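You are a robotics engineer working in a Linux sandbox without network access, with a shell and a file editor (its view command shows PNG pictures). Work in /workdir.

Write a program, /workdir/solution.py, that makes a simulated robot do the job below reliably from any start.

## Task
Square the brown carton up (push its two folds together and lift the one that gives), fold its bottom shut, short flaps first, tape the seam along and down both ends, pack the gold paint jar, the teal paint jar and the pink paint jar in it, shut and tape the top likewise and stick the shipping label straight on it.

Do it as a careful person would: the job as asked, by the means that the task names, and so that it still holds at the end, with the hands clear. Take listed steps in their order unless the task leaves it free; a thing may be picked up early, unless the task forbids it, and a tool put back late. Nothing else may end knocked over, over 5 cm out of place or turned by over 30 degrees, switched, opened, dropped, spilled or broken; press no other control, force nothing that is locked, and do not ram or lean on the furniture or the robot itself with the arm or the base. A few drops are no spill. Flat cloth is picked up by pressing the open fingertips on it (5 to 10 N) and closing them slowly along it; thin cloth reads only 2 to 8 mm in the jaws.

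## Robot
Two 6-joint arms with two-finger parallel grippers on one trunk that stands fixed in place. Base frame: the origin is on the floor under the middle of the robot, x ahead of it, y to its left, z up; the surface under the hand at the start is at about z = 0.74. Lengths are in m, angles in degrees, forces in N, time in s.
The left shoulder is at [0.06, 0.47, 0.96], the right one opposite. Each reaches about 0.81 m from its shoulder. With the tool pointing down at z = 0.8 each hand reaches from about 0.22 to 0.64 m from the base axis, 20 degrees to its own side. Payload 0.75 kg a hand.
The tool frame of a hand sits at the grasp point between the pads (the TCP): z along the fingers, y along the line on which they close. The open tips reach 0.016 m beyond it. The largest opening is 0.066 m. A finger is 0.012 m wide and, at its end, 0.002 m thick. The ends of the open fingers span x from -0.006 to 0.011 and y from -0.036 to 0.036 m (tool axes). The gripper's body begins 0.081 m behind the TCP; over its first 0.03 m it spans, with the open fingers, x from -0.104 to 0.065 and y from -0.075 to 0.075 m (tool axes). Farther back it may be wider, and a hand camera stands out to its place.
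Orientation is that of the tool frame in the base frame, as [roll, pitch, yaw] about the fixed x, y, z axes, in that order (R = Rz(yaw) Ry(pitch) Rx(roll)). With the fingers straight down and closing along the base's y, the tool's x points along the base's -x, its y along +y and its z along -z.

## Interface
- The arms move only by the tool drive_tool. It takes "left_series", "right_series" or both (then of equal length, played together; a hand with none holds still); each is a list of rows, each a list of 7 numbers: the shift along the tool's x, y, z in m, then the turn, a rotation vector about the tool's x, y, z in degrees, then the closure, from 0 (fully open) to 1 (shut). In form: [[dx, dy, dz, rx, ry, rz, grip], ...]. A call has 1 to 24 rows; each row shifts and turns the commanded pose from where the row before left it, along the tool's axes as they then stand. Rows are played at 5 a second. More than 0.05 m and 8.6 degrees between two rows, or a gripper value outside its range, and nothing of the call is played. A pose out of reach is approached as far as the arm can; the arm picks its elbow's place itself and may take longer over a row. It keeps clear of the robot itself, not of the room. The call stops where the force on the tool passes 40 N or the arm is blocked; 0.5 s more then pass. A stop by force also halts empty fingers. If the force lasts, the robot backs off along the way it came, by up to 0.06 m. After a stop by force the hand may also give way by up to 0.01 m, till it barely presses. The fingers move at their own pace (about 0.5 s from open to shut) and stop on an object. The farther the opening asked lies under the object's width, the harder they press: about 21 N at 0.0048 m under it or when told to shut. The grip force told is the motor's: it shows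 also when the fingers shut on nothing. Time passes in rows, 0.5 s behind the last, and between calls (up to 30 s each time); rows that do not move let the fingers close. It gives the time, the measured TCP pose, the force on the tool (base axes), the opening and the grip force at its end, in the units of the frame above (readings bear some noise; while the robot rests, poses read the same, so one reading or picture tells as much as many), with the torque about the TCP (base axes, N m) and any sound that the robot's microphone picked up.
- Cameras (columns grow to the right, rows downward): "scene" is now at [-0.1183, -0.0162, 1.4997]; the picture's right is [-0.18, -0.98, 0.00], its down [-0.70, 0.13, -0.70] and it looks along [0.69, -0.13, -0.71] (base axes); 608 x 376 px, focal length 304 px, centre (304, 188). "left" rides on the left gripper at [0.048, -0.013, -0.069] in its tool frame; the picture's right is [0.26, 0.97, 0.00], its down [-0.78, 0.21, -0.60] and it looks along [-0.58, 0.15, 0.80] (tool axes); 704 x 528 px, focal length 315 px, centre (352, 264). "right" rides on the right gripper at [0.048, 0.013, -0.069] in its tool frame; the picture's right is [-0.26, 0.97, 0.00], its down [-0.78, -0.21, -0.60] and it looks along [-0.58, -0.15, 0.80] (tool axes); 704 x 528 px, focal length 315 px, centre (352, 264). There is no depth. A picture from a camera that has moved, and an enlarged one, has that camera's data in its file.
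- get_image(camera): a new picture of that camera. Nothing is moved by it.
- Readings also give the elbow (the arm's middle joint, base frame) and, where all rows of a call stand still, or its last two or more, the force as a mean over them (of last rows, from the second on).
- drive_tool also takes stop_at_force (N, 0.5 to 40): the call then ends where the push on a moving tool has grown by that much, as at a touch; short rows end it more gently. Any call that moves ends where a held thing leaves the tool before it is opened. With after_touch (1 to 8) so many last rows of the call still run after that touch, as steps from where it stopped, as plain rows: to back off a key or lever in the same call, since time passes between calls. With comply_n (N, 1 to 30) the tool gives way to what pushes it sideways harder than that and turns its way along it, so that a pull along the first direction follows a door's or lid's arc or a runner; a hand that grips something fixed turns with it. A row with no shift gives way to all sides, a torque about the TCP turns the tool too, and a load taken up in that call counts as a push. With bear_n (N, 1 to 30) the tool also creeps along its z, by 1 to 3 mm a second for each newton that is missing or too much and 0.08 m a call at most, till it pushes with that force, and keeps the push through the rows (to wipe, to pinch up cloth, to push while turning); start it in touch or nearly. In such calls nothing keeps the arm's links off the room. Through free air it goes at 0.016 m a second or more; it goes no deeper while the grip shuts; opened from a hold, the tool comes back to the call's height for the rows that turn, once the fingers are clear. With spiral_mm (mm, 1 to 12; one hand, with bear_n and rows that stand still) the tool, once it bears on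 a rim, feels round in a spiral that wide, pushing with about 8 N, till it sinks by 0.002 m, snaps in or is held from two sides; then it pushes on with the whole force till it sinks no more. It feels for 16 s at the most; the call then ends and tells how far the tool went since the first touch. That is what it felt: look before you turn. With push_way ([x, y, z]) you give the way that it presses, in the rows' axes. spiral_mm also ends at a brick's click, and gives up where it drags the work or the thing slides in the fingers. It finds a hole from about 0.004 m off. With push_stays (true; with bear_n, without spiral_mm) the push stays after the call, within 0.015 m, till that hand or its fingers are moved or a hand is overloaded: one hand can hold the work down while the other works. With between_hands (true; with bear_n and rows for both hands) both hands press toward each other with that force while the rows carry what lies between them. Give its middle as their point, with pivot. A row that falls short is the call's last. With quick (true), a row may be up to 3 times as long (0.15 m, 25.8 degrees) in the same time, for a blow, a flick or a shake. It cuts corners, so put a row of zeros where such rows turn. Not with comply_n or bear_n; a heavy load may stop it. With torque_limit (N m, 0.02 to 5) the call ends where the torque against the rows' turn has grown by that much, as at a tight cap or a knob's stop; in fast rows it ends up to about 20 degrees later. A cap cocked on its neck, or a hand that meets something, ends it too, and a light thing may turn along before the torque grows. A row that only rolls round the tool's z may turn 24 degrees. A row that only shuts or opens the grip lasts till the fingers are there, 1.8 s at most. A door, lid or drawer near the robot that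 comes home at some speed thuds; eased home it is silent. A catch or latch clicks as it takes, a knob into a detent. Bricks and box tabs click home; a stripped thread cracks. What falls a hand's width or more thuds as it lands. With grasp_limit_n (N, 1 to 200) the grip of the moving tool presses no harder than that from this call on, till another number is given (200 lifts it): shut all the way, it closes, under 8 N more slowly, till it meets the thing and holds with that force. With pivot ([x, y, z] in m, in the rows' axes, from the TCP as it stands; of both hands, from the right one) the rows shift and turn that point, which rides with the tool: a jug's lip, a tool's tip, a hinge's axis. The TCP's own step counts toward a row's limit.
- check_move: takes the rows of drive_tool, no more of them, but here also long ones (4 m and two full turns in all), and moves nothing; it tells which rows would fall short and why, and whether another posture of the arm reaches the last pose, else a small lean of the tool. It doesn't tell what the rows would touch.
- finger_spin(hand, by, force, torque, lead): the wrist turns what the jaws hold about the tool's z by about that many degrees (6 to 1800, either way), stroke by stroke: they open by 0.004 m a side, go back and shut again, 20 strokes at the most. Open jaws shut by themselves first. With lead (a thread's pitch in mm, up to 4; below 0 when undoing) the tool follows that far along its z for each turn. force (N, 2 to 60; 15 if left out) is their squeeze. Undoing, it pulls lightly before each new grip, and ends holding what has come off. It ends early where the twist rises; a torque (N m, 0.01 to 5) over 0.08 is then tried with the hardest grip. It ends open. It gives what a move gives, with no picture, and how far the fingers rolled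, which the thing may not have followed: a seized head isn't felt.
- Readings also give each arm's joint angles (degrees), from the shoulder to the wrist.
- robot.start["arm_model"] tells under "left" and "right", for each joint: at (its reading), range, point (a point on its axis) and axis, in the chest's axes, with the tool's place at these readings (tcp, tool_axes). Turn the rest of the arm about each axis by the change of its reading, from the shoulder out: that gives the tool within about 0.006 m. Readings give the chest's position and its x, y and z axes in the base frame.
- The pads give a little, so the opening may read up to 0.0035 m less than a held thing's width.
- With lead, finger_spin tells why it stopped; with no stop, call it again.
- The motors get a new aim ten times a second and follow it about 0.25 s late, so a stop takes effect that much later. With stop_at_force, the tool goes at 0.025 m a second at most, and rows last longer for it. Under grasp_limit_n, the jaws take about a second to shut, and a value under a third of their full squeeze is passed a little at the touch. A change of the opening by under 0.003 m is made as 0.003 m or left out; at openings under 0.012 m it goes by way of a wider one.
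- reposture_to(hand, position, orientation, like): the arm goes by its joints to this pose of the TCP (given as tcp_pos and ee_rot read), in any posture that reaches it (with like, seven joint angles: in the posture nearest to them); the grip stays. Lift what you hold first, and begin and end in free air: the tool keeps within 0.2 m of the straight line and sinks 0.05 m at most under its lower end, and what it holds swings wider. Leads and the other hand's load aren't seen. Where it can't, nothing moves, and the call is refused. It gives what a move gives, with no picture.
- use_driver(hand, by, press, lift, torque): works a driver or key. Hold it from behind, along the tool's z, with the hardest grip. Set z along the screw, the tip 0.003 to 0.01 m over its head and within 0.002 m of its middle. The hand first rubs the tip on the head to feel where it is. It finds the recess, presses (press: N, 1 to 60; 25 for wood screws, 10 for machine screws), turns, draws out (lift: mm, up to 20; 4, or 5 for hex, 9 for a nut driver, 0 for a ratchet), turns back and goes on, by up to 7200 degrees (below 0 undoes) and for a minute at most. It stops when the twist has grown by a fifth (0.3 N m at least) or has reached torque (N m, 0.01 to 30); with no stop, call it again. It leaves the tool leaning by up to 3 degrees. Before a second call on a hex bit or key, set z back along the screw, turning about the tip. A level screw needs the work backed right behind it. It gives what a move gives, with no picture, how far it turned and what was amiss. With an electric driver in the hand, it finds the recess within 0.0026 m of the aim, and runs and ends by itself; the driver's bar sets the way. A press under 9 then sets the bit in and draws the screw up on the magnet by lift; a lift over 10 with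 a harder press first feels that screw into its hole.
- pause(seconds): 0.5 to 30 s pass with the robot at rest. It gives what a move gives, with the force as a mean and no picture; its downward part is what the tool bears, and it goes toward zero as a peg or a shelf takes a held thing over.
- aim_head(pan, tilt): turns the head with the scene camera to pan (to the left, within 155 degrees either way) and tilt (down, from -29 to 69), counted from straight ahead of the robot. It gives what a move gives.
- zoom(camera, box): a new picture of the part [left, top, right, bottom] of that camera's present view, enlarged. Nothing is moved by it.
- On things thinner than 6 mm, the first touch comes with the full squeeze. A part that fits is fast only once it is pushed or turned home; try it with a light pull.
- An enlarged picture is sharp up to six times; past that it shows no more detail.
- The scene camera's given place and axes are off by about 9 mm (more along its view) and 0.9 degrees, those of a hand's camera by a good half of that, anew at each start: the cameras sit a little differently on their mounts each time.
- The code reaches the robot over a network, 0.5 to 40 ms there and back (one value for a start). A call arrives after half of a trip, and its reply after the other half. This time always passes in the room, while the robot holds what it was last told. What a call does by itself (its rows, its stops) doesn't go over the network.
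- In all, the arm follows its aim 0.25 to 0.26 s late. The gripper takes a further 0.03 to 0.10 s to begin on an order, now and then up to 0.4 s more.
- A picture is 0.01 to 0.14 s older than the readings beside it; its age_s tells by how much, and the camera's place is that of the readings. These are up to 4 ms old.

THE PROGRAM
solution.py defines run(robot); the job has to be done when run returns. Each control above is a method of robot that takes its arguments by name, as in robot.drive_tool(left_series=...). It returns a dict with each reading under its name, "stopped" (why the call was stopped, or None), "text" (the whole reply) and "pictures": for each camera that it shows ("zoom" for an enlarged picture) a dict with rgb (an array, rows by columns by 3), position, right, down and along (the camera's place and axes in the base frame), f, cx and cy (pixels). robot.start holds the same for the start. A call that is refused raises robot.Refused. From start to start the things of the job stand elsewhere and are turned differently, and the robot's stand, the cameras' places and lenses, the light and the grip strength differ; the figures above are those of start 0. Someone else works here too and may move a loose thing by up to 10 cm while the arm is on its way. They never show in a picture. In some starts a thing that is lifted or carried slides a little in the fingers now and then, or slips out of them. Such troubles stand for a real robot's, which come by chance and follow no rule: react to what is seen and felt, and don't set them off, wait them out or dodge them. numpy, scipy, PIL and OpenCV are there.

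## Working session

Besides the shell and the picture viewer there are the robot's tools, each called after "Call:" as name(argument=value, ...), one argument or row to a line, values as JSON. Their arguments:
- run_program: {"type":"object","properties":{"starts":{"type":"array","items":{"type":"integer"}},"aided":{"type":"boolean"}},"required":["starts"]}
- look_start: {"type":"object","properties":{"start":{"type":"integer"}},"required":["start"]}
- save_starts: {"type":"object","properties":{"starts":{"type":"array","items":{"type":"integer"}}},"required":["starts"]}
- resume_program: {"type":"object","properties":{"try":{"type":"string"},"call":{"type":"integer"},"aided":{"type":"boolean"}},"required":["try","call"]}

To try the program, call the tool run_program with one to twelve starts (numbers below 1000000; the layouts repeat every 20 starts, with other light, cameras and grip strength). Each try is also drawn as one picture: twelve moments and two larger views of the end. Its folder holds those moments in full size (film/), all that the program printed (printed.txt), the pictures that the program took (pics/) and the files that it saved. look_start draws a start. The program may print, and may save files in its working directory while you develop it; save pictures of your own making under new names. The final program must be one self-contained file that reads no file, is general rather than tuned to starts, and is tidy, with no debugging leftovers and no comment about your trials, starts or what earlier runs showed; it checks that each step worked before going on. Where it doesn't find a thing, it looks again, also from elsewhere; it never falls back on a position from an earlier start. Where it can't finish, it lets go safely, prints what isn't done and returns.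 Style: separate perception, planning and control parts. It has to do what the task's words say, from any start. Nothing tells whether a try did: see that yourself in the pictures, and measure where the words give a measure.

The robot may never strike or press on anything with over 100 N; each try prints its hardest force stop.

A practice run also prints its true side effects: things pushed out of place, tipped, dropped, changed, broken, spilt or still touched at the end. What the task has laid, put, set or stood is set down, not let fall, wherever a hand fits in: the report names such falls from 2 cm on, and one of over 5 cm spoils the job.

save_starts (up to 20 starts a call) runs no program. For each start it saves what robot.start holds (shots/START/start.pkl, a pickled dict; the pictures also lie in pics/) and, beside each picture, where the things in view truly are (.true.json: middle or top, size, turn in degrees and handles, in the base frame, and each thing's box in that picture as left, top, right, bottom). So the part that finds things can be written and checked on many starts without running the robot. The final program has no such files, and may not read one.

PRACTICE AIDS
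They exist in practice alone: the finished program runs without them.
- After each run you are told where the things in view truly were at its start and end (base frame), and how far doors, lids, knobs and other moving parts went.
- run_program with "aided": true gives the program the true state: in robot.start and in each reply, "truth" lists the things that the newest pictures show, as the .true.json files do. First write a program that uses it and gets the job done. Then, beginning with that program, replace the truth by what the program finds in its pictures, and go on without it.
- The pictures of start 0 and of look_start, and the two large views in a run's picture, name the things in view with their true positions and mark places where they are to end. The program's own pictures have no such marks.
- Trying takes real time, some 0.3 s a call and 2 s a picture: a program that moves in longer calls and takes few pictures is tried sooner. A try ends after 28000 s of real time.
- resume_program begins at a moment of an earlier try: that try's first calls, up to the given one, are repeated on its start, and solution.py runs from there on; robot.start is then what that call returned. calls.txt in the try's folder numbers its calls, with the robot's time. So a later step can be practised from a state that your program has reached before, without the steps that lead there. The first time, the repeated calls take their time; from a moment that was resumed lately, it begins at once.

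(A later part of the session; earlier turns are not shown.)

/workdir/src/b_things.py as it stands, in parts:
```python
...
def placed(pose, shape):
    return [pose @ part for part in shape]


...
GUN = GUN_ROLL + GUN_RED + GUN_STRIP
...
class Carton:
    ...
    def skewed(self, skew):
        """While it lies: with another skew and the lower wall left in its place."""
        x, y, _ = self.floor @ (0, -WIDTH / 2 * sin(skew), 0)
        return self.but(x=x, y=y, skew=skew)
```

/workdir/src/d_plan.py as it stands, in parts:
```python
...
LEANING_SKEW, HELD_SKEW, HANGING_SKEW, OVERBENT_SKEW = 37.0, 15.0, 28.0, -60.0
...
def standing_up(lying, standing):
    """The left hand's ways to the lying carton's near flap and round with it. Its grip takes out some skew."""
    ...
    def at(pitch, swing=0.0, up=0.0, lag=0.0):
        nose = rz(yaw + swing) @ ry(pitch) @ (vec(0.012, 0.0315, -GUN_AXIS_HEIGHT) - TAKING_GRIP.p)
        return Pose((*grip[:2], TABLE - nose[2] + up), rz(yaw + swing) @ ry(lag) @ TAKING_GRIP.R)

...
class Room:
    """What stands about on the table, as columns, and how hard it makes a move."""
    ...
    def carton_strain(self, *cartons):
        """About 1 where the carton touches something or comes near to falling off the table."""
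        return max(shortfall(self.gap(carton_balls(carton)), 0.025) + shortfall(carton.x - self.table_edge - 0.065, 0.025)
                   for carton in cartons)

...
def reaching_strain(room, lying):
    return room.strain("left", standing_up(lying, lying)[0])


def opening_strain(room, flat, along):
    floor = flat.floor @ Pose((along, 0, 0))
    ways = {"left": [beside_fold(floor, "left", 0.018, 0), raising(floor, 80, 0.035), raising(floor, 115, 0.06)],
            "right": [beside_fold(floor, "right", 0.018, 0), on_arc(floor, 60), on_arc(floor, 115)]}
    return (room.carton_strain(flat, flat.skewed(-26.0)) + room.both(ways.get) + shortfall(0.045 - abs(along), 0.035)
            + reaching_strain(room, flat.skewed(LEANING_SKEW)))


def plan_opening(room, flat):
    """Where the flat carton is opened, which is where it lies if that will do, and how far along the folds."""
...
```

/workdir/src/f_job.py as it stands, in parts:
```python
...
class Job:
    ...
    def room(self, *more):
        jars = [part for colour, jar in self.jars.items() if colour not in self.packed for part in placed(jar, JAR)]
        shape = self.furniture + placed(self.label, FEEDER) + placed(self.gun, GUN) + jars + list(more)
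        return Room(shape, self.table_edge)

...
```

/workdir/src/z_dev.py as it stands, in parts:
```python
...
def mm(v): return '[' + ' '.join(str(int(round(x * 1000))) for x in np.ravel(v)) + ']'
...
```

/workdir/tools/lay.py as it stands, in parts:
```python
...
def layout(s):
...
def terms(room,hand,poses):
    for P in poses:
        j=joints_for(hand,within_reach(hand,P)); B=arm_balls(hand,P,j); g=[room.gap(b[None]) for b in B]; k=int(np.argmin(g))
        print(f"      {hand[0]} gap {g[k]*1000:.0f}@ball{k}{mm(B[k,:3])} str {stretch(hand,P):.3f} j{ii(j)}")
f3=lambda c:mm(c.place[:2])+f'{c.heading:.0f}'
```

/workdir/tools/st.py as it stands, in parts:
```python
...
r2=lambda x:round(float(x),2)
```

```bash
cd /workdir && cat src/c_percept.py
```

```text
# =====================================================================================================
# Perception
# =====================================================================================================

# hue, its tolerance, and the ranges of saturation and of brightness; the table is grey with brightness 1
COLOURS = {
    "card": (31, 13, (0.22, 0.61), (0.15, 9)),
    "tape": (30, 6.5, (0.6, 9), (0.25, 9)),
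    "brown": (31, 13, (0.22, 9), (0.15, 9)),
    "gold": (43, 6.5, (0.5, 9), (0.5, 9)),
    "teal": (177, 20, (0.4, 9), (0.3, 9)),
    "pink": (331, 16, (0.42, 9), (0.4, 9)),
    "red": (3, 13, (0.42, 9), (0.3, 9)),
    "vivid": (0, 999, (0.33, 9), (0.25, 9)),
    "white": (0, 999, (-9, 0.15), (1.25, 9)),
    "grey": (0, 999, (-9, 0.13), (0.68, 1.3)),
    "dark": (0, 999, (-9, 0.28), (-9, 0.6)),
}


def ramp(excess, width):
    return np.clip(0.5 + excess / width, 0, 1)


class View:
    """A picture with the camera that took it."""

    def __init__(self, picture, mount=Pose((0, 0, 0)), grey=128.0):
        self.picture = picture
        self.pose = Pose(picture["position"], np.column_stack([picture[k] for k in ("right", "down", "along")])) @ mount
        self.focal, self.centre = picture["f"], vec(picture["cx"], picture["cy"]) - 0.5
        self.size = vec(*picture["rgb"].shape[1::-1])
        self.grey, self.hsv = grey, None

    def pixels(self, points):
        seen = (np.asarray(points) - self.pose.p) @ self.pose.R
        return self.centre + self.focal * seen[..., :2] / np.maximum(seen[..., 2:], 1e-3)

    def on_level(self, pixels, z):
        """Where the rays through the pixels meet a level."""
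        flat = (np.asarray(pixels, float) - self.centre) / self.focal
        rays = np.concatenate([flat, np.ones_like(flat[..., :1])], -1) @ self.pose.R.T
        return self.pose.p + rays * (z - self.pose.p[2]) / rays[..., 2:]

    def scale(self, point):
        """Pixels to a metre at a point."""
        return self.focal / ((np.asarray(point) - self.pose.p) @ self.pose.R[:, 2])

    def colour(self, name):
        """From 0 to 1 for each pixel."""
        if self.hsv is None:
            balanced = cv2.GaussianBlur(np.float32(self.picture["rgb"] / self.grey), (0, 0), 0.7)
            self.hsv = cv2.split(cv2.cvtColor(balanced, cv2.COLOR_RGB2HSV))
        hue, tolerance, *ranges = COLOURS[name]
        match = ramp(tolerance - np.abs(wrap(self.hsv[0] - hue)), 4)
        for channel, (low, high) in zip(self.hsv[1:], ranges):
            match = match * ramp(np.minimum(channel - low, high - channel), 0.1)
        return np.float32(match)

    def mask(self, shape):
        mask = np.zeros(self.picture["rgb"].shape[:2], np.uint8)
        for part in shape:
            corners = np.int32(np.clip(self.pixels(part), -9000, 9000) * 16)
            cv2.fillConvexPoly(mask, cv2.convexHull(corners), 1, cv2.LINE_8, 4)
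        return mask

    def at(self, image, points, outside=0.0):
        """The values of an image of this view at points of the room."""
        return sample(image, self.pixels(points), outside)

    def evidence(self, name):
        """1 where a thing of that colour is, -1 where it is not, 0 where an arm may hide it."""
        return (2 * self.colour(name) - 1) * (1 - self.colour("dark"))


def sample(image, pixels, outside=0.0):
    return ndimage.map_coordinates(image, [pixels[..., 1], pixels[..., 0]], order=1, cval=outside)


def covered(view, evidence, shape):
    mask = view.mask(shape)
    return cv2.mean(evidence, mask)[0] * cv2.countNonZero(mask)


def climb(score, guess, steps, halvings=5):
    """Pattern search for the numbers with the highest score."""
    best, steps = vec(*guess), vec(*steps)
    top = score(best)
    ways = list(np.eye(len(best)))
    ways += [a + sign * b for k, a in enumerate(ways) for b in ways[:k] for sign in (1, -1)]
    for _ in range(halvings + 1):
        for _ in range(12):
            before = top
            for way in ways:
                for sign in (1, -1):
                    while (tried := score(best + sign * way * steps)) > top:
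                        best, top = best + sign * way * steps, tried
            if top == before:
                break
        steps = steps / 2
    return best, top


def filled(view, name, shape):
    """The share of a shape's unhidden part that has the colour."""
    mask = view.mask(shape)
    return cv2.mean(view.colour(name), mask)[0] / max(1e-3, cv2.mean(1 - view.colour("dark") * (1 - view.colour(name)), mask)[0])


# ----- the scene camera's mount and colours -----------------------------------------------------------

def plate_edges():
    """Points on the rear and side edges of the robot's own base plate, and the ways out from them."""
    rear = [((PLATE_REAR, y, PLATE_TOP), (-1, 0, 0)) for y in np.linspace(-0.585, 0.585, 70)]
    sides = [((x, s * PLATE_SIDE, PLATE_TOP), (0, s, 0)) for x in np.linspace(-0.23, -0.08, 25) for s in (1, -1)]
    return (np.array(column, float) for column in zip(*rear, *sides))


def edges_seen(view, reach):
    """The plate's edge points that show as a step from dark to bright, with their pixels and normals."""
    points, ways = plate_edges()
    pixels = view.pixels(points)
    along = view.pixels(points + 0.001 * np.cross(UP, ways)) - pixels
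    along /= np.linalg.norm(along, axis=1, keepdims=True) + 1e-9
    normal = along[:, ::-1] * (-1, 1)
    offsets = np.arange(-reach, reach + 0.1, 0.25)
    across = pixels[:, None] + offsets[:, None] * normal[:, None]
    bright = np.float32(view.picture["rgb"].max(2))
    profile = np.mean([sample(bright, across + k * along[:, None], np.nan) for k in (-1, 0, 1)], 0)
    slope = ndimage.gaussian_filter1d(profile, 3, axis=1, order=1, mode="nearest")
    found = []
    for k in np.flatnonzero(np.isfinite(profile).all(1)):
        peak = slope[k].argmax()
        if 8 <= peak < len(offsets) - 8 and profile[k, peak + 8] > 1.4 * profile[k, peak - 8]:
            before, top, after = slope[k, peak - 1:peak + 2]
            offset = offsets[peak] + 0.125 * (before - after) / (before - 2 * top + after - 1e-9)
            found.append((*points[k], *(pixels[k] + offset * normal[k]), *normal[k]))
    return np.reshape(found, (-1, 7))


def mount_from(pictures):
    """How the scene camera truly sits on its mount, from pictures of the base plate."""
    usual = vec(0.006, 0.006, 0.009, 0.6, 0.6, 0.6)
    numbers = np.zeros(6)

    def mount(x):
        return Pose(x[:3], turn(x[3:]))

    for reach in (16, 7, 4):
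        seen = [edges_seen(View(picture, mount(numbers)), reach * picture["f"] / 250) for picture in pictures]

        def misses(x):
            gaps = [np.sum((View(picture, mount(x)).pixels(rows[:, :3]) - rows[:, 3:5]) * rows[:, 5:], 1)
                    for picture, rows in zip(pictures, seen)]
            return np.concatenate([*gaps, 0.25 * x / usual])

        numbers = optimize.least_squares(misses, numbers, loss="cauchy", f_scale=reach / 10, x_scale=usual).x
    return mount(numbers)


def table_grey(view):
    """The colour of the bare table in this camera."""
    points = block(np.linspace(0.32, 0.6, 15), np.linspace(-0.3, 0.7, 40), (TABLE,))
    colours = np.stack([view.at(np.float32(channel), points) for channel in cv2.split(view.picture["rgb"])], -1)
    return np.median(colours[(colours.min(1) > 0.75 * colours.max(1)) & (colours.max(1) > 0.8 * np.median(colours))], 0)


# ----- the things -------------------------------------------------------------------------------------

def blobs(view, mask, z, least):
    """The middles, on a level, of the patches of at least that area (m2) over the table; the largest first."""
    _, _, stats, middles = cv2.connectedComponentsWithStats(np.uint8(mask > 0.5))
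    found = [(area / view.scale(point) ** 2, point)
             for area, point in zip(stats[1:, cv2.CC_STAT_AREA], view.on_level(middles[1:], z))]
    return [point for area, point in sorted(found, key=lambda blob: -blob[0])
            if area > least and 0.17 < point[0] < 0.8 and abs(point[1]) < 0.9]


def find_jar(view, colour, near=None, foot=TABLE):
    """The foot of the upright jar of that colour, or None. Its label is left out, and its colour must end with it."""
    match, evidence = view.colour(colour), view.evidence(colour)
    top, around = [cylinder(0, 0, 0.023, (0.044, JAR_HEIGHT))], [cylinder(0, 0, 0.035, (-0.004, 0.072))]

    def quality(x):
        jar = Pose((*x, foot))
        inside, ring = view.mask(placed(jar, top)), view.mask(placed(jar, around)) & ~view.mask(placed(jar, JAR))
        return cv2.mean(evidence, inside)[0] - 1.5 * cv2.mean(match, ring)[0]

    points = blobs(view, match, foot + 0.05, 0.0005)[:4] if near is None else [near]
    fits = [climb(quality, point[:2], (0.008, 0.008), 4) for point in points]
    place, best = max(fits, key=lambda result: result[1], default=(None, 0))
    return Pose((*place, foot)) if best > 0.45 else None


def fit_on_table(view, layers, starts, height=0.0, steps=(0.016, 0.016, 8)):
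    """The place and yaw at which the shapes of the layers, each with its evidence, fit best."""
    def score(x):
        return sum(covered(view, evidence, placed(on_table(*x, height), shape)) for evidence, shape in layers)

    rough = max((climb(score, start, steps, 1) for start in starts), key=lambda result: result[1])[0]
    return on_table(*climb(score, rough, np.divide(steps, 4), 3)[0], height)


def find_gun(view):
    """The frame of the tape gun as it lies, or None."""
    rolls = blobs(view, view.colour("tape"), TABLE + 0.04, 0.002)
    starts = [(*(roll - rz(yaw) @ (-0.11, 0.058, 0))[:2], yaw) for roll in rolls[:3] for yaw in (-30, 10, 50)]
    if not starts:
        return None
    body = np.maximum(view.evidence("tape"), view.evidence("red"))
    gun = fit_on_table(view, [(view.evidence("red"), GUN_RED), (body, GUN_ROLL)], starts, GUN_AXIS_HEIGHT)
    return gun if filled(view, "red", placed(gun, GUN_RED)) > 0.7 else None


def find_grip(view, tool):
    """How the tape gun stands to the hand's reading, as the tool's pose in the gun's frame; or None."""
    usual = vec(0.004, 0.004, 0.004, 2.5, 2.5, 2.5, 0.5)
    brown, tape, red = (view.evidence(name) for name in ("brown", "tape", "red"))
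    layers = [(np.maximum(brown, red), GUN_ROLL), (tape, GUN_STRIP), (red, GUN_RED)]

    def gun(x):
        return tool @ Pose(x[:3], turn(x[3:6])) @ TAKING_GRIP.toward(SWUNG_GRIP, 0.5 + x[6]).inverse()

    def score(x):
        area = sum(covered(view, evidence, placed(gun(x), shape)) for evidence, shape in layers) / view.scale(tool.p) ** 2
        return area - 0.0001 * np.sum((x / usual) ** 2)

    best = max((climb(score, np.r_[np.zeros(6), swing], usual, 3) for swing in (-0.5, 0.5)), key=lambda result: result[1])[0]
    return gun(best).inverse() @ tool if filled(view, "tape", placed(gun(best), GUN_ROLL + GUN_STRIP)) > 0.55 else None


def fit_carton(view, evidence, guess, free_skew=False, reach=0.016):
    """The carton that covers the evidence best near a guess, and its score in m2."""
    def carton(x):
        return guess.but(x=x[0], y=x[1], heading=x[2], skew=x[3] if free_skew else guess.skew)

    count = 4 if free_skew else 3
    smooth = cv2.GaussianBlur(evidence, (0, 0), 0.0015 * view.scale(guess.pose.p))
    best, score = climb(lambda x: covered(view, smooth, carton(x).shape), (*guess.place, guess.skew)[:count],
                        (reach, reach, 6, 6)[:count], 4)
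    return carton(best), score / view.scale(guess.pose.p) ** 2


def find_carton(view, *guesses):
    """The carton in the state of the guess that fits best, near the guesses or at any patch of card; or None."""
    evidence = view.evidence("brown")
    elsewhere = (point[:2] for point in blobs(view, view.colour("card"), guesses[0].p[2], 0.015)[:3])
    for x, y in (guesses[0].p[:2], *elsewhere):
        fits = [fit_carton(view, evidence, guess.but(x=x, y=y), guess.may_shear) for guess in guesses]
        carton, _ = max(fits, key=lambda fit: fit[1])
        around = view.mask(carton.p + 1.2 * (carton.shape - carton.p)) - view.mask(carton.shape)
        if filled(view, "brown", carton.shape) > 0.85 and cv2.mean(view.colour("card"), around)[0] < 0.35:
            return carton
    return None


def bare_table(view, spot):
    return filled(view, "grey", [cylinder(spot[0], spot[1], 0.05, (TABLE,))])


def cloths(view):
    """The rough bulk of each brightly coloured thing on the table."""
    vivid = np.uint8(view.colour("vivid") * (1 - view.colour("brown")) > 0.5)
    shape = []
    for outline in cv2.findContours(vivid, cv2.RETR_EXTERNAL, cv2.CHAIN_APPROX_SIMPLE)[0]:
        points = view.on_level(cv2.convexHull(outline)[:, 0], TABLE + 0.02)
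        middle = points.mean(0)
        if cv2.contourArea(outline) > 0.007 * view.scale(middle) ** 2 and 0.2 < middle[0] < 0.8:
            shape.append(points + 0.03 * UP)
    return shape


def paper(view):
    """White paper, its print included."""
    size = 2 * int(0.006 * view.scale((0.5, 0, TABLE))) + 1
    closed = cv2.morphologyEx(np.uint8(view.colour("white") > 0.5), cv2.MORPH_CLOSE, np.ones((size, size)))
    return np.maximum(view.colour("white"), np.float32(cv2.erode(np.uint8(ndimage.binary_fill_holes(closed)), None)))


def find_label(view, z, yaws=(-25, 0, 25), near=None):
    """The frame of the label where it lies level, x along it, or None."""
    sheet = paper(view)
    best, found = 0.6, None
    for middle in blobs(view, sheet, z, 0.003)[:5]:
        if near is not None and norm(middle[:2] - near[:2]) > 0.12:
            continue
        label = fit_on_table(view, [(2 * sheet - 1, LABEL)], [(*middle[:2], yaw) for yaw in yaws], z - TABLE, (0.008, 0.008, 8))
        inside = view.mask(placed(label, LABEL))
        ring = view.mask(placed(label, [LABEL[0] * 1.3])) - inside
        quality = cv2.mean(sheet, inside)[0] - cv2.mean(sheet, ring)[0]
        if quality > best:
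            best, found = quality, label
    return found


def find_leaflet(view):
    """The middle of the foot of the leaflet that stands behind the work, x toward its back, or None."""
    sheet = paper(view)
    middles = blobs(view, sheet, TABLE + 0.13, 0.03)
    starts = [(middle[0] - 0.067, middle[1], 0) for middle in middles if abs(middle[1]) < 0.5]
    return fit_on_table(view, [(2 * sheet - 1, LEAFLET)], starts) if starts else None


def find_table_edge(view):
    """How far ahead the table begins."""
    xs = np.arange(0.2, 0.36, 0.004)
    top = np.maximum(view.colour("grey"), view.colour("white"))
    bare = np.array([np.quantile(view.at(top, block((x,), np.linspace(-0.45, 0.45, 60), (TABLE,))), 0.8) for x in xs])
    return xs[np.flatnonzero(np.r_[True, bare[1:] < 0.7])[-1]]


class Eyes:
    """Takes the pictures."""

    HEAD, NECK = vec(-0.207, 0, 1.49), 0.083
    SECTORS = ((0, 52), (-30, 52), (30, 52))

    def __init__(self, robot):
        self.robot, self.mount, self.grey, self.last = robot, Pose((0, 0, 0)), 128.0, None

    def picture(self, camera):
        return self.robot.get_image(camera=camera)["pictures"][camera]

    def wide(self, pan, tilt):
        self.robot.aim_head(pan=pan, tilt=tilt)
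        self.last = View(self.picture("scene"), self.mount, self.grey)
        return self.last

    def calibrate(self):
        self.mount = mount_from([self.wide(pan, 66).picture for pan in (-130, -70, 70, 130)])
        self.grey = table_grey(self.wide(*self.SECTORS[0]))
        return View(self.last.picture, self.mount, self.grey)

    def close_up(self, point, radius):
        """An enlarged view of what lies within the radius of the point."""
        way = point - self.HEAD
        out = norm(way[:2]) - self.NECK
        self.robot.aim_head(pan=float(atan(way[1], way[0])), tilt=float(min(69, atan(-way[2], out))))
        middle = self.last.size / 2
        half = middle * min(1, radius * self.last.focal / np.hypot(out, way[2]) / middle[1])
        box = [int(round(edge)) for edge in (*(middle - half), *(middle + half))]
        return View(self.robot.zoom(camera="scene", box=box)["pictures"]["zoom"], self.mount, self.grey)

    def from_hand(self, hand):
        picture = self.picture(hand)
        return View(picture, grey=table_grey(View(picture)))

    def find(self, finder, radius, near=None):
        """What the finder makes of a close look: near a point first, then wherever a wide look shows the thing."""
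        found = None if near is None else finder(self.close_up(near, radius))
        if found is not None and norm((found.p - near)[:2]) < radius / 3:
            return found
        for sector in self.SECTORS:
            found = found or finder(self.wide(*sector))
            if found is not None and (found := finder(self.close_up(found.p, radius))) is not None:
                return found
        return None
```

```bash
cd /workdir && cat src/z_dev.py; cat tools/l.sh tools/c.sh tools/st.py
```

```text
# ---------------- development harness (not part of the final program) ----------------
import pickle, os, sys, time, traceback, dataclasses
np.set_printoptions(precision=4, suppress=True, linewidth=250)
_LOG = open('log.txt', 'w')
def log(*a): print(*a, file=_LOG, flush=True)
def mm(v): return '[' + ' '.join(str(int(round(x * 1000))) for x in np.ravel(v)) + ']'
def ii(v): return '[' + ' '.join(str(int(round(x))) for x in np.ravel(v)) + ']'
def true_carton(T, top=False):
    """pose in the program's convention, skew, flap angles"""
    T = {n[13:]: t for n, t in T.items() if n.startswith('brown carton') and 'inside' not in n}
    if len(T) < 4: return None
    th = [t['now'] if n != 'back wall' else 180 - t['now'] for n, t in T.items() if n.endswith('wall')]; th = th[0] if th else 90
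    s = .15 * vec(-cos(th), sin(th), 0); n = vec(sin(th), cos(th), 0); h = .00175
    mid = {'front': -s / 2 - (0, h, 0), 'back': s / 2 + (0, h, 0), 'left': vec(.11, 0, 0) + h * n, 'right': vec(-.11, 0, 0) - h * n}; a = []; b = []
    for name, t in T.items():
        w = name.split()
        if not w: a.append(mid['front']); b.append(t['centre'])
        elif w[-1] == 'wall': a.append(mid[w[0]]); b.append(t['centre'])
        elif w[-1] == 'flap': a.append(mid[w[0]] + vec(0, 0, (.048 if w[0] in ('front', 'back') else .044) * (1 if w[1] == 'top' else -1))); b.append(t['pivot'])
    a, b = np.array(a), np.array(b); R = Rotation.align_vectors(b - b.mean(0), a - a.mean(0))[0].as_matrix()
    K = Pose(b.mean(0) - R @ a.mean(0), R @ np.diag((-1, -1, 1) if top else (-1, 1, -1)))
    return K, (th - 90 if top else 90 - th), {''.join(w[0] for w in n.split()): t['now'] for n, t in T.items() if n.endswith('flap')}
def heading_roll(K):
    heading = atan(K.R[1, 0], K.R[0, 0]) + 90; z = rz(-heading) @ K.R[:, 2]
    return wrap(heading), wrap(atan(z[0], z[2]) + 90) - 90, np.degrees(np.arcsin(K.R[2, 0]))
class Spy:
    def __init__(s, robot):
        s._r = robot; s.start = robot.start; s.Refused = robot.Refused; s.n = 0; s.T = {}; s.fresh = {}; s.job = None; s.hist = {}; s.cT = {}; s.upd(robot.start); s.last = ''
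    def upd(s, r):
        if r.get('truth'): s.fresh = {t['name']: t for t in r['truth']}; s.T.update(s.fresh); s.hist[s.n] = s.fresh
        if true_carton(s.fresh): s.cT = s.fresh
    def top(s): return not s.job.carton.is_tube
    def carton(s):
        t = true_carton(s.fresh, s.top())
        if not t: return ''
        K, skew, fl = t
        return f"C{mm(K.p)} hrt{ii(heading_roll(K))} sk{skew:.0f} " + ' '.join(f'{k}={v:.0f}' for k, v in sorted(fl.items()) if abs(v) > 2.5)
    def where(s):
        f = sys._getframe(2); out = []
        while f:
            if isinstance(f.f_locals.get('self'), Job) and f.f_code.co_name not in ('attempt', 'succeeds', '<lambda>', '<genexpr>'): out.append(f'{f.f_code.co_name}:{f.f_lineno}')
            f = f.f_back
        return out[0] if out else ''
    def __getattr__(s, name):
        def f(**kw):
            try: r = getattr(s._r, name)(**kw)
            except s.Refused as e: s.n += 1; log(f'#{s.n} !! REFUSED', name, e); raise
            s.n += 1; s.upd(r); line = f"#{s.n} {s.where()}"
            if name == 'drive_tool':
                for h in HANDS:
                    if h + '_series' in kw:
                        p = np.array(r[h + '_tcp_pos']); w = s.job.arms.want(h); R = Rotation.from_euler('xyz', r[h + '_ee_rot'], degrees=True).as_matrix(); rot = turn_of(R @ w.R.T)
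                        line += f" |{h[0]} p{mm(p)} e{mm(p - w.p)}" + (f" r{ii(rot)}" if norm(rot) > 2.5 else '') + f" F{ii(r[h + '_ft_force'])} w{r[h + '_width'] * 1000:.1f}"
                c = s.carton()
                log(line, '|| ' + c if c != s.last else '', s.extra()); s.last = c
            elif name in ('zoom', 'get_image'): log(line, name, kw.get('camera'))
            extra = [l for l in r['text'].split('\n') if 'heard' in l or 'out of reach' in l or 'would meet' in l]
            if r.get('stopped') or extra: log(f'#{s.n} !!', r.get('stopped') or '', ' '.join(extra)[:260])
            return r
        return f
    def roller(s):
        g = s.fresh.get('red tape gun')
        if not g or g['centre'][2] < .8 or not g.get('handles'): return None
        Gm = s.job.arms.pose('right') @ SWUNG_GRIP.inverse(); I = Gm.inverse(); a, b = I @ g['centre'], I @ g['handles'][0]; e = a - b
        R = ry(atan(-e[2], e[0])) @ rz(atan(e[1], norm(e[::2])) - 10); return Gm @ Pose((a + b) / 2 - R @ (-.188, .042, 0), R)
    def extra(s):
        G = s.roller() if s.job.arms.opening('right') > .015 and s.where().startswith(('roll', 'lay_tape')) else None
        if G:
            G = s.job.carton.rim.inverse() @ G if not (t := true_carton(s.fresh, s.top())) else (t[0] @ Pose((0, 0, .048))).inverse() @ G; n = G.R[:, 0]
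            return f"roller{mm(G.p)} lean{atan(n[0], -n[2]):.0f} side{atan(n[1], norm(n[::2])):.0f}"
        if 'label' in s.where() and (t := s.fresh.get('shipping label')):
            K = true_carton(s.cT, True); rel = K and norm((K[0].inverse() @ t['centre'])[:2]) < .15
            return f"label{mm(K[0].inverse() @ t['centre']) + 'rel' if rel else mm(t['centre'])} yaw{wrap(t['yaw'] + 90 - (K[0].yaw if rel else 0), 180):.0f} tilt{t['tilt']} z{mm(t['foot_top_z'])}"
        if 'jar' in s.where() and (t := true_carton(s.fresh, s.top())) and s.top():
            return ' '.join(f"{c}{mm(t[0].inverse() @ j['centre'])}t{j['tilt']}" for c in JARS if (j := s.fresh.get(c + ' paint jar')) and norm((t[0].inverse() @ j['centre'])[:2]) < .12)
        return ''
def encode(o):
    if isinstance(o, Pose): return ('@Pose', o.p, o.R)
    if isinstance(o, Carton): return ('@Carton', dataclasses.astuple(o))
    if isinstance(o, (View, Arm, Arms, Eyes)): return ('@' + type(o).__name__, encode({k: (None if k == 'hsv' else v) for k, v in vars(o).items() if k not in ('robot', 'reading')}))
    if isinstance(o, dict): return {k: encode(v) for k, v in o.items()}
    if isinstance(o, list): return [encode(v) for v in o]
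    return o
def decode(o):
    if isinstance(o, tuple) and o and isinstance(o[0], str) and o[0][0] == '@':
        if o[0] == '@Pose': return Pose(*o[1:])
        if o[0] == '@Carton': return Carton(*o[1])
        x = object.__new__(globals()[o[0][1:]]); vars(x).update(decode(o[1])); return x
    if isinstance(o, dict): return {k: decode(v) for k, v in o.items()}
    if isinstance(o, list): return [decode(v) for v in o]
    return o
def spied(name, after):
    old = getattr(Job, name)
    def new(job, *a, **k):
        r = old(job, *a, **k); after(job, job.arms.robot, r, *a); return r
    setattr(Job, name, new)
def _carton(job, spy, r, *a):
    t = true_carton(spy.cT, spy.top()); c = job.carton
    log('>> saw carton', mm((c.x, c.y)), f'h{c.heading:.1f} roll{c.roll:.0f} sk{c.skew:.1f} fl{c.flaps[1]}', *(('ERR', mm(c.p - t[0].p), f'h{wrap(c.heading - heading_roll(t[0])[0]):.1f} sk{c.skew - t[1]:.1f}') if t else ()))
def _jar(job, spy, r, colour):
    t = spy.fresh.get(colour + ' paint jar'); log('>> saw', colour, mm(r[:2]), *(('ERR', mm((r - t['centre'])[:2]), 'tilt', t['tilt']) if t else ()))
def _gun(job, spy, r):
    t = spy.fresh.get('red tape gun'); G = t and Pose(t['centre'], rz(t['yaw'])) @ Pose((.1415, -.0505, 0))
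    log('>> saw gun', mm(r.p[:2]), f'{r.yaw:.0f}', *(('ERR at grip', mm(G.inverse() @ (r @ TAKING_GRIP.p) - TAKING_GRIP.p), f'{r.yaw - G.yaw:.1f}') if t else ()))
def _label(job, spy, r):
    t = spy.fresh.get('shipping label'); log('>> saw label', mm(r.p[:2]), f'{r.yaw:.0f}', *(('ERR', mm(r.p - t['centre']), f"{wrap(r.yaw - t['yaw'] - 90, 180):.1f}") if t else ()))
def _grip(job, spy, r):
    G = job.arms.pose('right') @ r.inverse(); t = spy.roller(); I = job.carton.rim.inverse()
    log('>> saw grip', mm(r.p), f'pitch{atan(r.R[0, 2], -r.R[2, 2]):.0f} roller', mm(I @ G.p), *(('ERR', mm(I @ G.p - I @ t.p)) if t else ()), f"grip{job.arms.reading['right_gripper_force']}")
    _GRIPS.append(dict(view=encode(job.eyes.zoomed), tool=encode(job.arms.pose('right')), true=encode(t), carton=encode(job.carton))); pickle.dump(_GRIPS, open('grips.pkl', 'wb'))
_GRIPS = []; _close_up = Eyes.close_up
def _cu(eyes, *a): Eyes.zoomed = _close_up(eyes, *a); return Eyes.zoomed
Eyes.close_up = _cu
for _n, _f in (('see_grip', _grip), ('see_carton', _carton), ('see_jar', _jar), ('see_gun', _gun), ('see_label', _label)): spied(_n, _f)
_SEEN = []; _SPY = []; _find_carton = find_carton
def find_carton(view, guess, *a):
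    r = _find_carton(view, guess, *a)
    if _SPY: _SEEN.append(dict(view=encode(view), guess=encode(guess), found=encode(r), T=_SPY[0].cT, n=_SPY[0].n))
    return r
def _plan(name):
    old = globals()[name]
    def new(*a, **k):
        t = time.time(); r = old(*a, **k)
        f = lambda x: f'C{mm((x.x, x.y))}h{x.heading:.0f}' if isinstance(x, Carton) else np.round(x, 3).tolist() if isinstance(x, (float, np.ndarray)) else x
        log('>>', name, *map(f, r if isinstance(r, tuple) else [r]), f'strain {_STRAIN[0]:.2f} ({time.time() - t:.0f}s)'); return r
    globals()[name] = new
_STRAIN = [0]; _easiest = easiest
def easiest(strain, *a):
    x = _easiest(strain, *a); _STRAIN[0] = strain(x); return x
for _n in [n for n in globals() if n.startswith('plan_')]: _plan(_n)
def run(robot):
    spy = Spy(robot); job = spy.job = Job(spy); first = 0; t0 = time.time(); _SPY[:] = [spy]
    if RESUME:
        d = pickle.load(open(RESUME, 'rb')); vars(job).update(decode(d['job'])); spy.n = d['n']; first = d['index']; spy.T = {**d['T'], **spy.T}; spy.cT = spy.cT or d['T']
        job.arms.robot = job.eyes.robot = spy; job.arms.reading = robot.start
    steps = job.steps(); vars(job).setdefault('jar_home', None); [vars(a).setdefault('holds', None) for a in job.arms.arms.values()]
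    global print
    print = lambda *a, **k: __builtins__['print'](*a, **k) if k else (log('>> SAYS', *a), sys.stdout.write(' '.join(map(str, a)) + '\n'))
    try:
        for index in range(first, min(len(steps), STOP + 1) + 1):
            pickle.dump(dict(job=encode(vars(job)), n=spy.n, index=index, T=spy.T), open(f'st_{index}.pkl', 'wb'))
            if index == min(len(steps), STOP + 1): log(f'=== {index} END (after call {spy.n}, t={job.arms.reading["time_s"]}, real {time.time() - t0:.0f})'); break
            log(f'=== {index} {steps[index][0]} (after call {spy.n}, t={job.arms.reading["time_s"]}, real {time.time() - t0:.0f})')
            if not job.attempt(*steps[index]): log('=== GAVE UP'); break
    except Exception: log('=== CRASH', traceback.format_exc()); sys.stdout.write(traceback.format_exc()[-600:])
    pickle.dump(spy.hist, open('truth.pkl', 'wb')); pickle.dump(_SEEN, open('seen.pkl', 'wb'))
    if BLIND_END: robot.aim_head(pan=0, tilt=-29); robot.get_image(camera='scene')
#!/bin/bash
# l.sh run [step regexp] [grep] : condensed log; run = NNN or NNN_startS
cd /workdir; R=runs/$1; [ -d $R ] || R=$(ls -d runs/$1* | head -1)
awk -v s="^=== (${2:-[0-9]+}) " '/^===/{on=($0~s)||/END|GAVE|CRASH/} on' $R/log.txt | grep -vE "zoom|get_image" | grep -E "${3:-.}" | sed -E 's/ +$//; s/ +/ /g; s/ w(66.[01]|65.[58]|0.0)//g' | cut -c1-${W:-230}
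#!/bin/bash
# c.sh run stepregex [grep] : log with runs of feel-steps and travel collapsed
W=${W:-200} /workdir/tools/l.sh "$1" "$2" "$3" | grep -vE "let_go|p\[-?[0-9]+ -?[0-9]+ 1[12][0-9]{2}\].*(\|\| *)?$" | sed -E 's/ [a-z_]+:([0-9]+)/ :\1/' | awk '{k=$2; if(k==p&&k~/^:/){h=$0;n++} else {if(n)print h; n=0; print}; p=k} END{if(n)print h}'
"""load a saved job state offline: job, T = state('087', 6)"""
import glob,pickle,sys,time,os
os.makedirs('/tmp/st',exist_ok=True); _cwd=os.getcwd(); os.chdir('/tmp/st')
for f in ('a_geom','b_things','c_percept','d_plan','e_control','f_job','z_dev'): exec(compile(open(f'/workdir/src/{f}.py').read(),f,'exec'))
os.chdir(_cwd)
def rundir(run): return f'/workdir/runs/{run}' if os.path.isdir(f'/workdir/runs/{run}') else sorted(glob.glob(f'/workdir/runs/{run}*'))[0]
def state(run,index):
    d=pickle.load(open(f'{rundir(run)}/st_{index}.pkl','rb')); job=object.__new__(Job); vars(job).update(decode(d['job'])); return job,d['T']
def pics(run,kind='zoom'):
    import json
    out=[]
    for f in sorted(glob.glob(f'{rundir(run)}/pics/*_{kind}.png')):
        j=json.load(open(f[:-4]+'.json')); j['rgb']=cv2.imread(f)[...,::-1].copy(); j['file']=f; out.append(j)
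    return out
r2=lambda x:round(float(x),2)
```

```bash
cd /workdir && cat > /tmp/q1.py <<'EOF'
exec(open('/workdir/tools/lay.py').read())
for s in (4,7):
    L=layout(s); room=Room(L['fixed']+placed(L['gun'],GUN),L['edge']); flat=L['flat']
    print(s,f3(flat),'label',mm(L['label'].p),L['label'].yaw,'leaf',mm(L['leaf'].p), 'gun',mm(L['gun'].p))
    goal,along=plan_opening(room,flat); lying=goal.skewed(LEANING_SKEW)
    print(f3(goal),along,opening_strain(room,goal,along),reaching_strain(room,lying), room.carton_strain(goal), room.carton_strain(goal.skewed(-26.)))
    terms(room,'left',standing_up(lying,lying)[0])
    for pl in ((.36,-.24,-14),(.38,-.2,-10),(.40,-.2,-5),(.38,-.22,-20),(.36,-.2,10)):
        g=flat.at(pl); l=g.skewed(LEANING_SKEW); print(pl,'carton',r2(room.carton_strain(g)),r2(room.carton_strain(g.skewed(-26.))),'reach',r2(reaching_strain(room,l)),'all',r2(opening_strain(room,g,0)))
        terms(room,'left',standing_up(l,l)[0][::2])
EOF
python3 /tmp/q1.py
```

```text
4 [345 -214]13 label [473 154 815] 6.000000000000001 leaf [553 -166 740] gun [590 -541 769]
[339 -148]0 -0.008674603066309655 1.3337089372328665 1.2633664856262925 0.0 0.02208213697171466
      l gap 28@ball14[202 -34 854] str 0.546 j[90 49 63 -45 86 96]
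      l gap 17@ball9[127 -43 859] str 0.534 j[89 48 68 -46 82 97]
      l gap -3@ball9[151 -28 839] str 0.520 j[86 48 73 -48 77 99]
(0.36, -0.24, -14) carton 0.88 0.0 reach 0.24 all 3.68
      l gap 31@ball9[161 -91 873] str 0.571 j[86 55 50 -49 76 78]
      l gap 13@ball9[208 -77 839] str 0.561 j[81 56 56 -51 69 80]
(0.38, -0.2, -10) carton 0.01 0.01 reach 0.09 all 7.24
      l gap 31@ball9[171 -65 873] str 0.550 j[84 50 61 -49 75 84]
      l gap 21@ball9[217 -48 839] str 0.538 j[79 51 66 -52 67 86]
(0.4, -0.2, -5) carton 0.02 0.02 reach 0.04 all 7.11
      l gap 31@ball9[180 -84 873] str 0.575 j[84 57 48 -47 82 82]
      l gap 28@ball9[224 -62 839] str 0.559 j[79 56 57 -50 74 85]
(0.38, -0.22, -20) carton 2.12 2.12 reach 0.0 all 7.86
      l gap 33@ball9[197 -51 873] str 0.529 j[81 46 70 -53 63 80]
      l gap 49@ball9[246 -42 839] str 0.528 j[76 49 70 -55 57 80]
(0.36, -0.2, 10) carton 0.01 0.03 reach 9.82 all 11.0
      l gap 31@ball14[206 -111 854] str 0.646 j[89 67 27 -43 104 89]
      l gap -3@ball9[155 -112 839] str 0.614 j[86 70 27 -44 99 89]
7 [369 -238]-10 label [567 8 815] -8.0 leaf [554 -297 740] gun [619 -683 769]
[345 -207]-4 -0.0016688672924139968 1.2909855350261412 1.29049615727446 0.00032520677643719636 0.0004893777516812624
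      l gap 31@ball9[124 -93 873] str 0.581 j[89 59 44 -46 88 85]
      l gap 17@ball9[142 -84 859] str 0.572 j[87 57 50 -47 84 87]
      l gap -3@ball9[168 -71 839] str 0.560 j[85 56 56 -48 78 89]
(0.36, -0.24, -14) carton 0.25 0.36 reach 0.24 all 0.66
      l gap 31@ball9[161 -91 873] str 0.571 j[86 55 50 -49 76 78]
      l gap 13@ball9[208 -77 839] str 0.561 j[81 56 56 -51 69 80]
(0.38, -0.2, -10) carton 2.05 2.05 reach 0.09 all 2.15
      l gap 31@ball9[171 -65 873] str 0.550 j[84 50 61 -49 75 84]
      l gap 21@ball9[217 -48 839] str 0.538 j[79 51 66 -52 67 86]
(0.4, -0.2, -5) carton 3.22 3.22 reach 0.04 all 3.32
      l gap 31@ball9[180 -84 873] str 0.575 j[84 57 48 -47 82 82]
      l gap 28@ball9[224 -62 839] str 0.559 j[79 56 57 -50 74 85]
(0.38, -0.22, -20) carton 2.26 2.26 reach 0.0 all 7.08
      l gap 33@ball9[197 -51 873] str 0.529 j[81 46 70 -53 63 80]
      l gap 49@ball9[246 -42 839] str 0.528 j[76 49 70 -55 57 80]
(0.36, -0.2, 10) carton 0.01 0.03 reach 9.82 all 9.94
      l gap 31@ball14[206 -111 854] str 0.646 j[89 67 27 -43 104 89]
      l gap -3@ball9[155 -112 839] str 0.614 j[86 70 27 -44 99 89]
```

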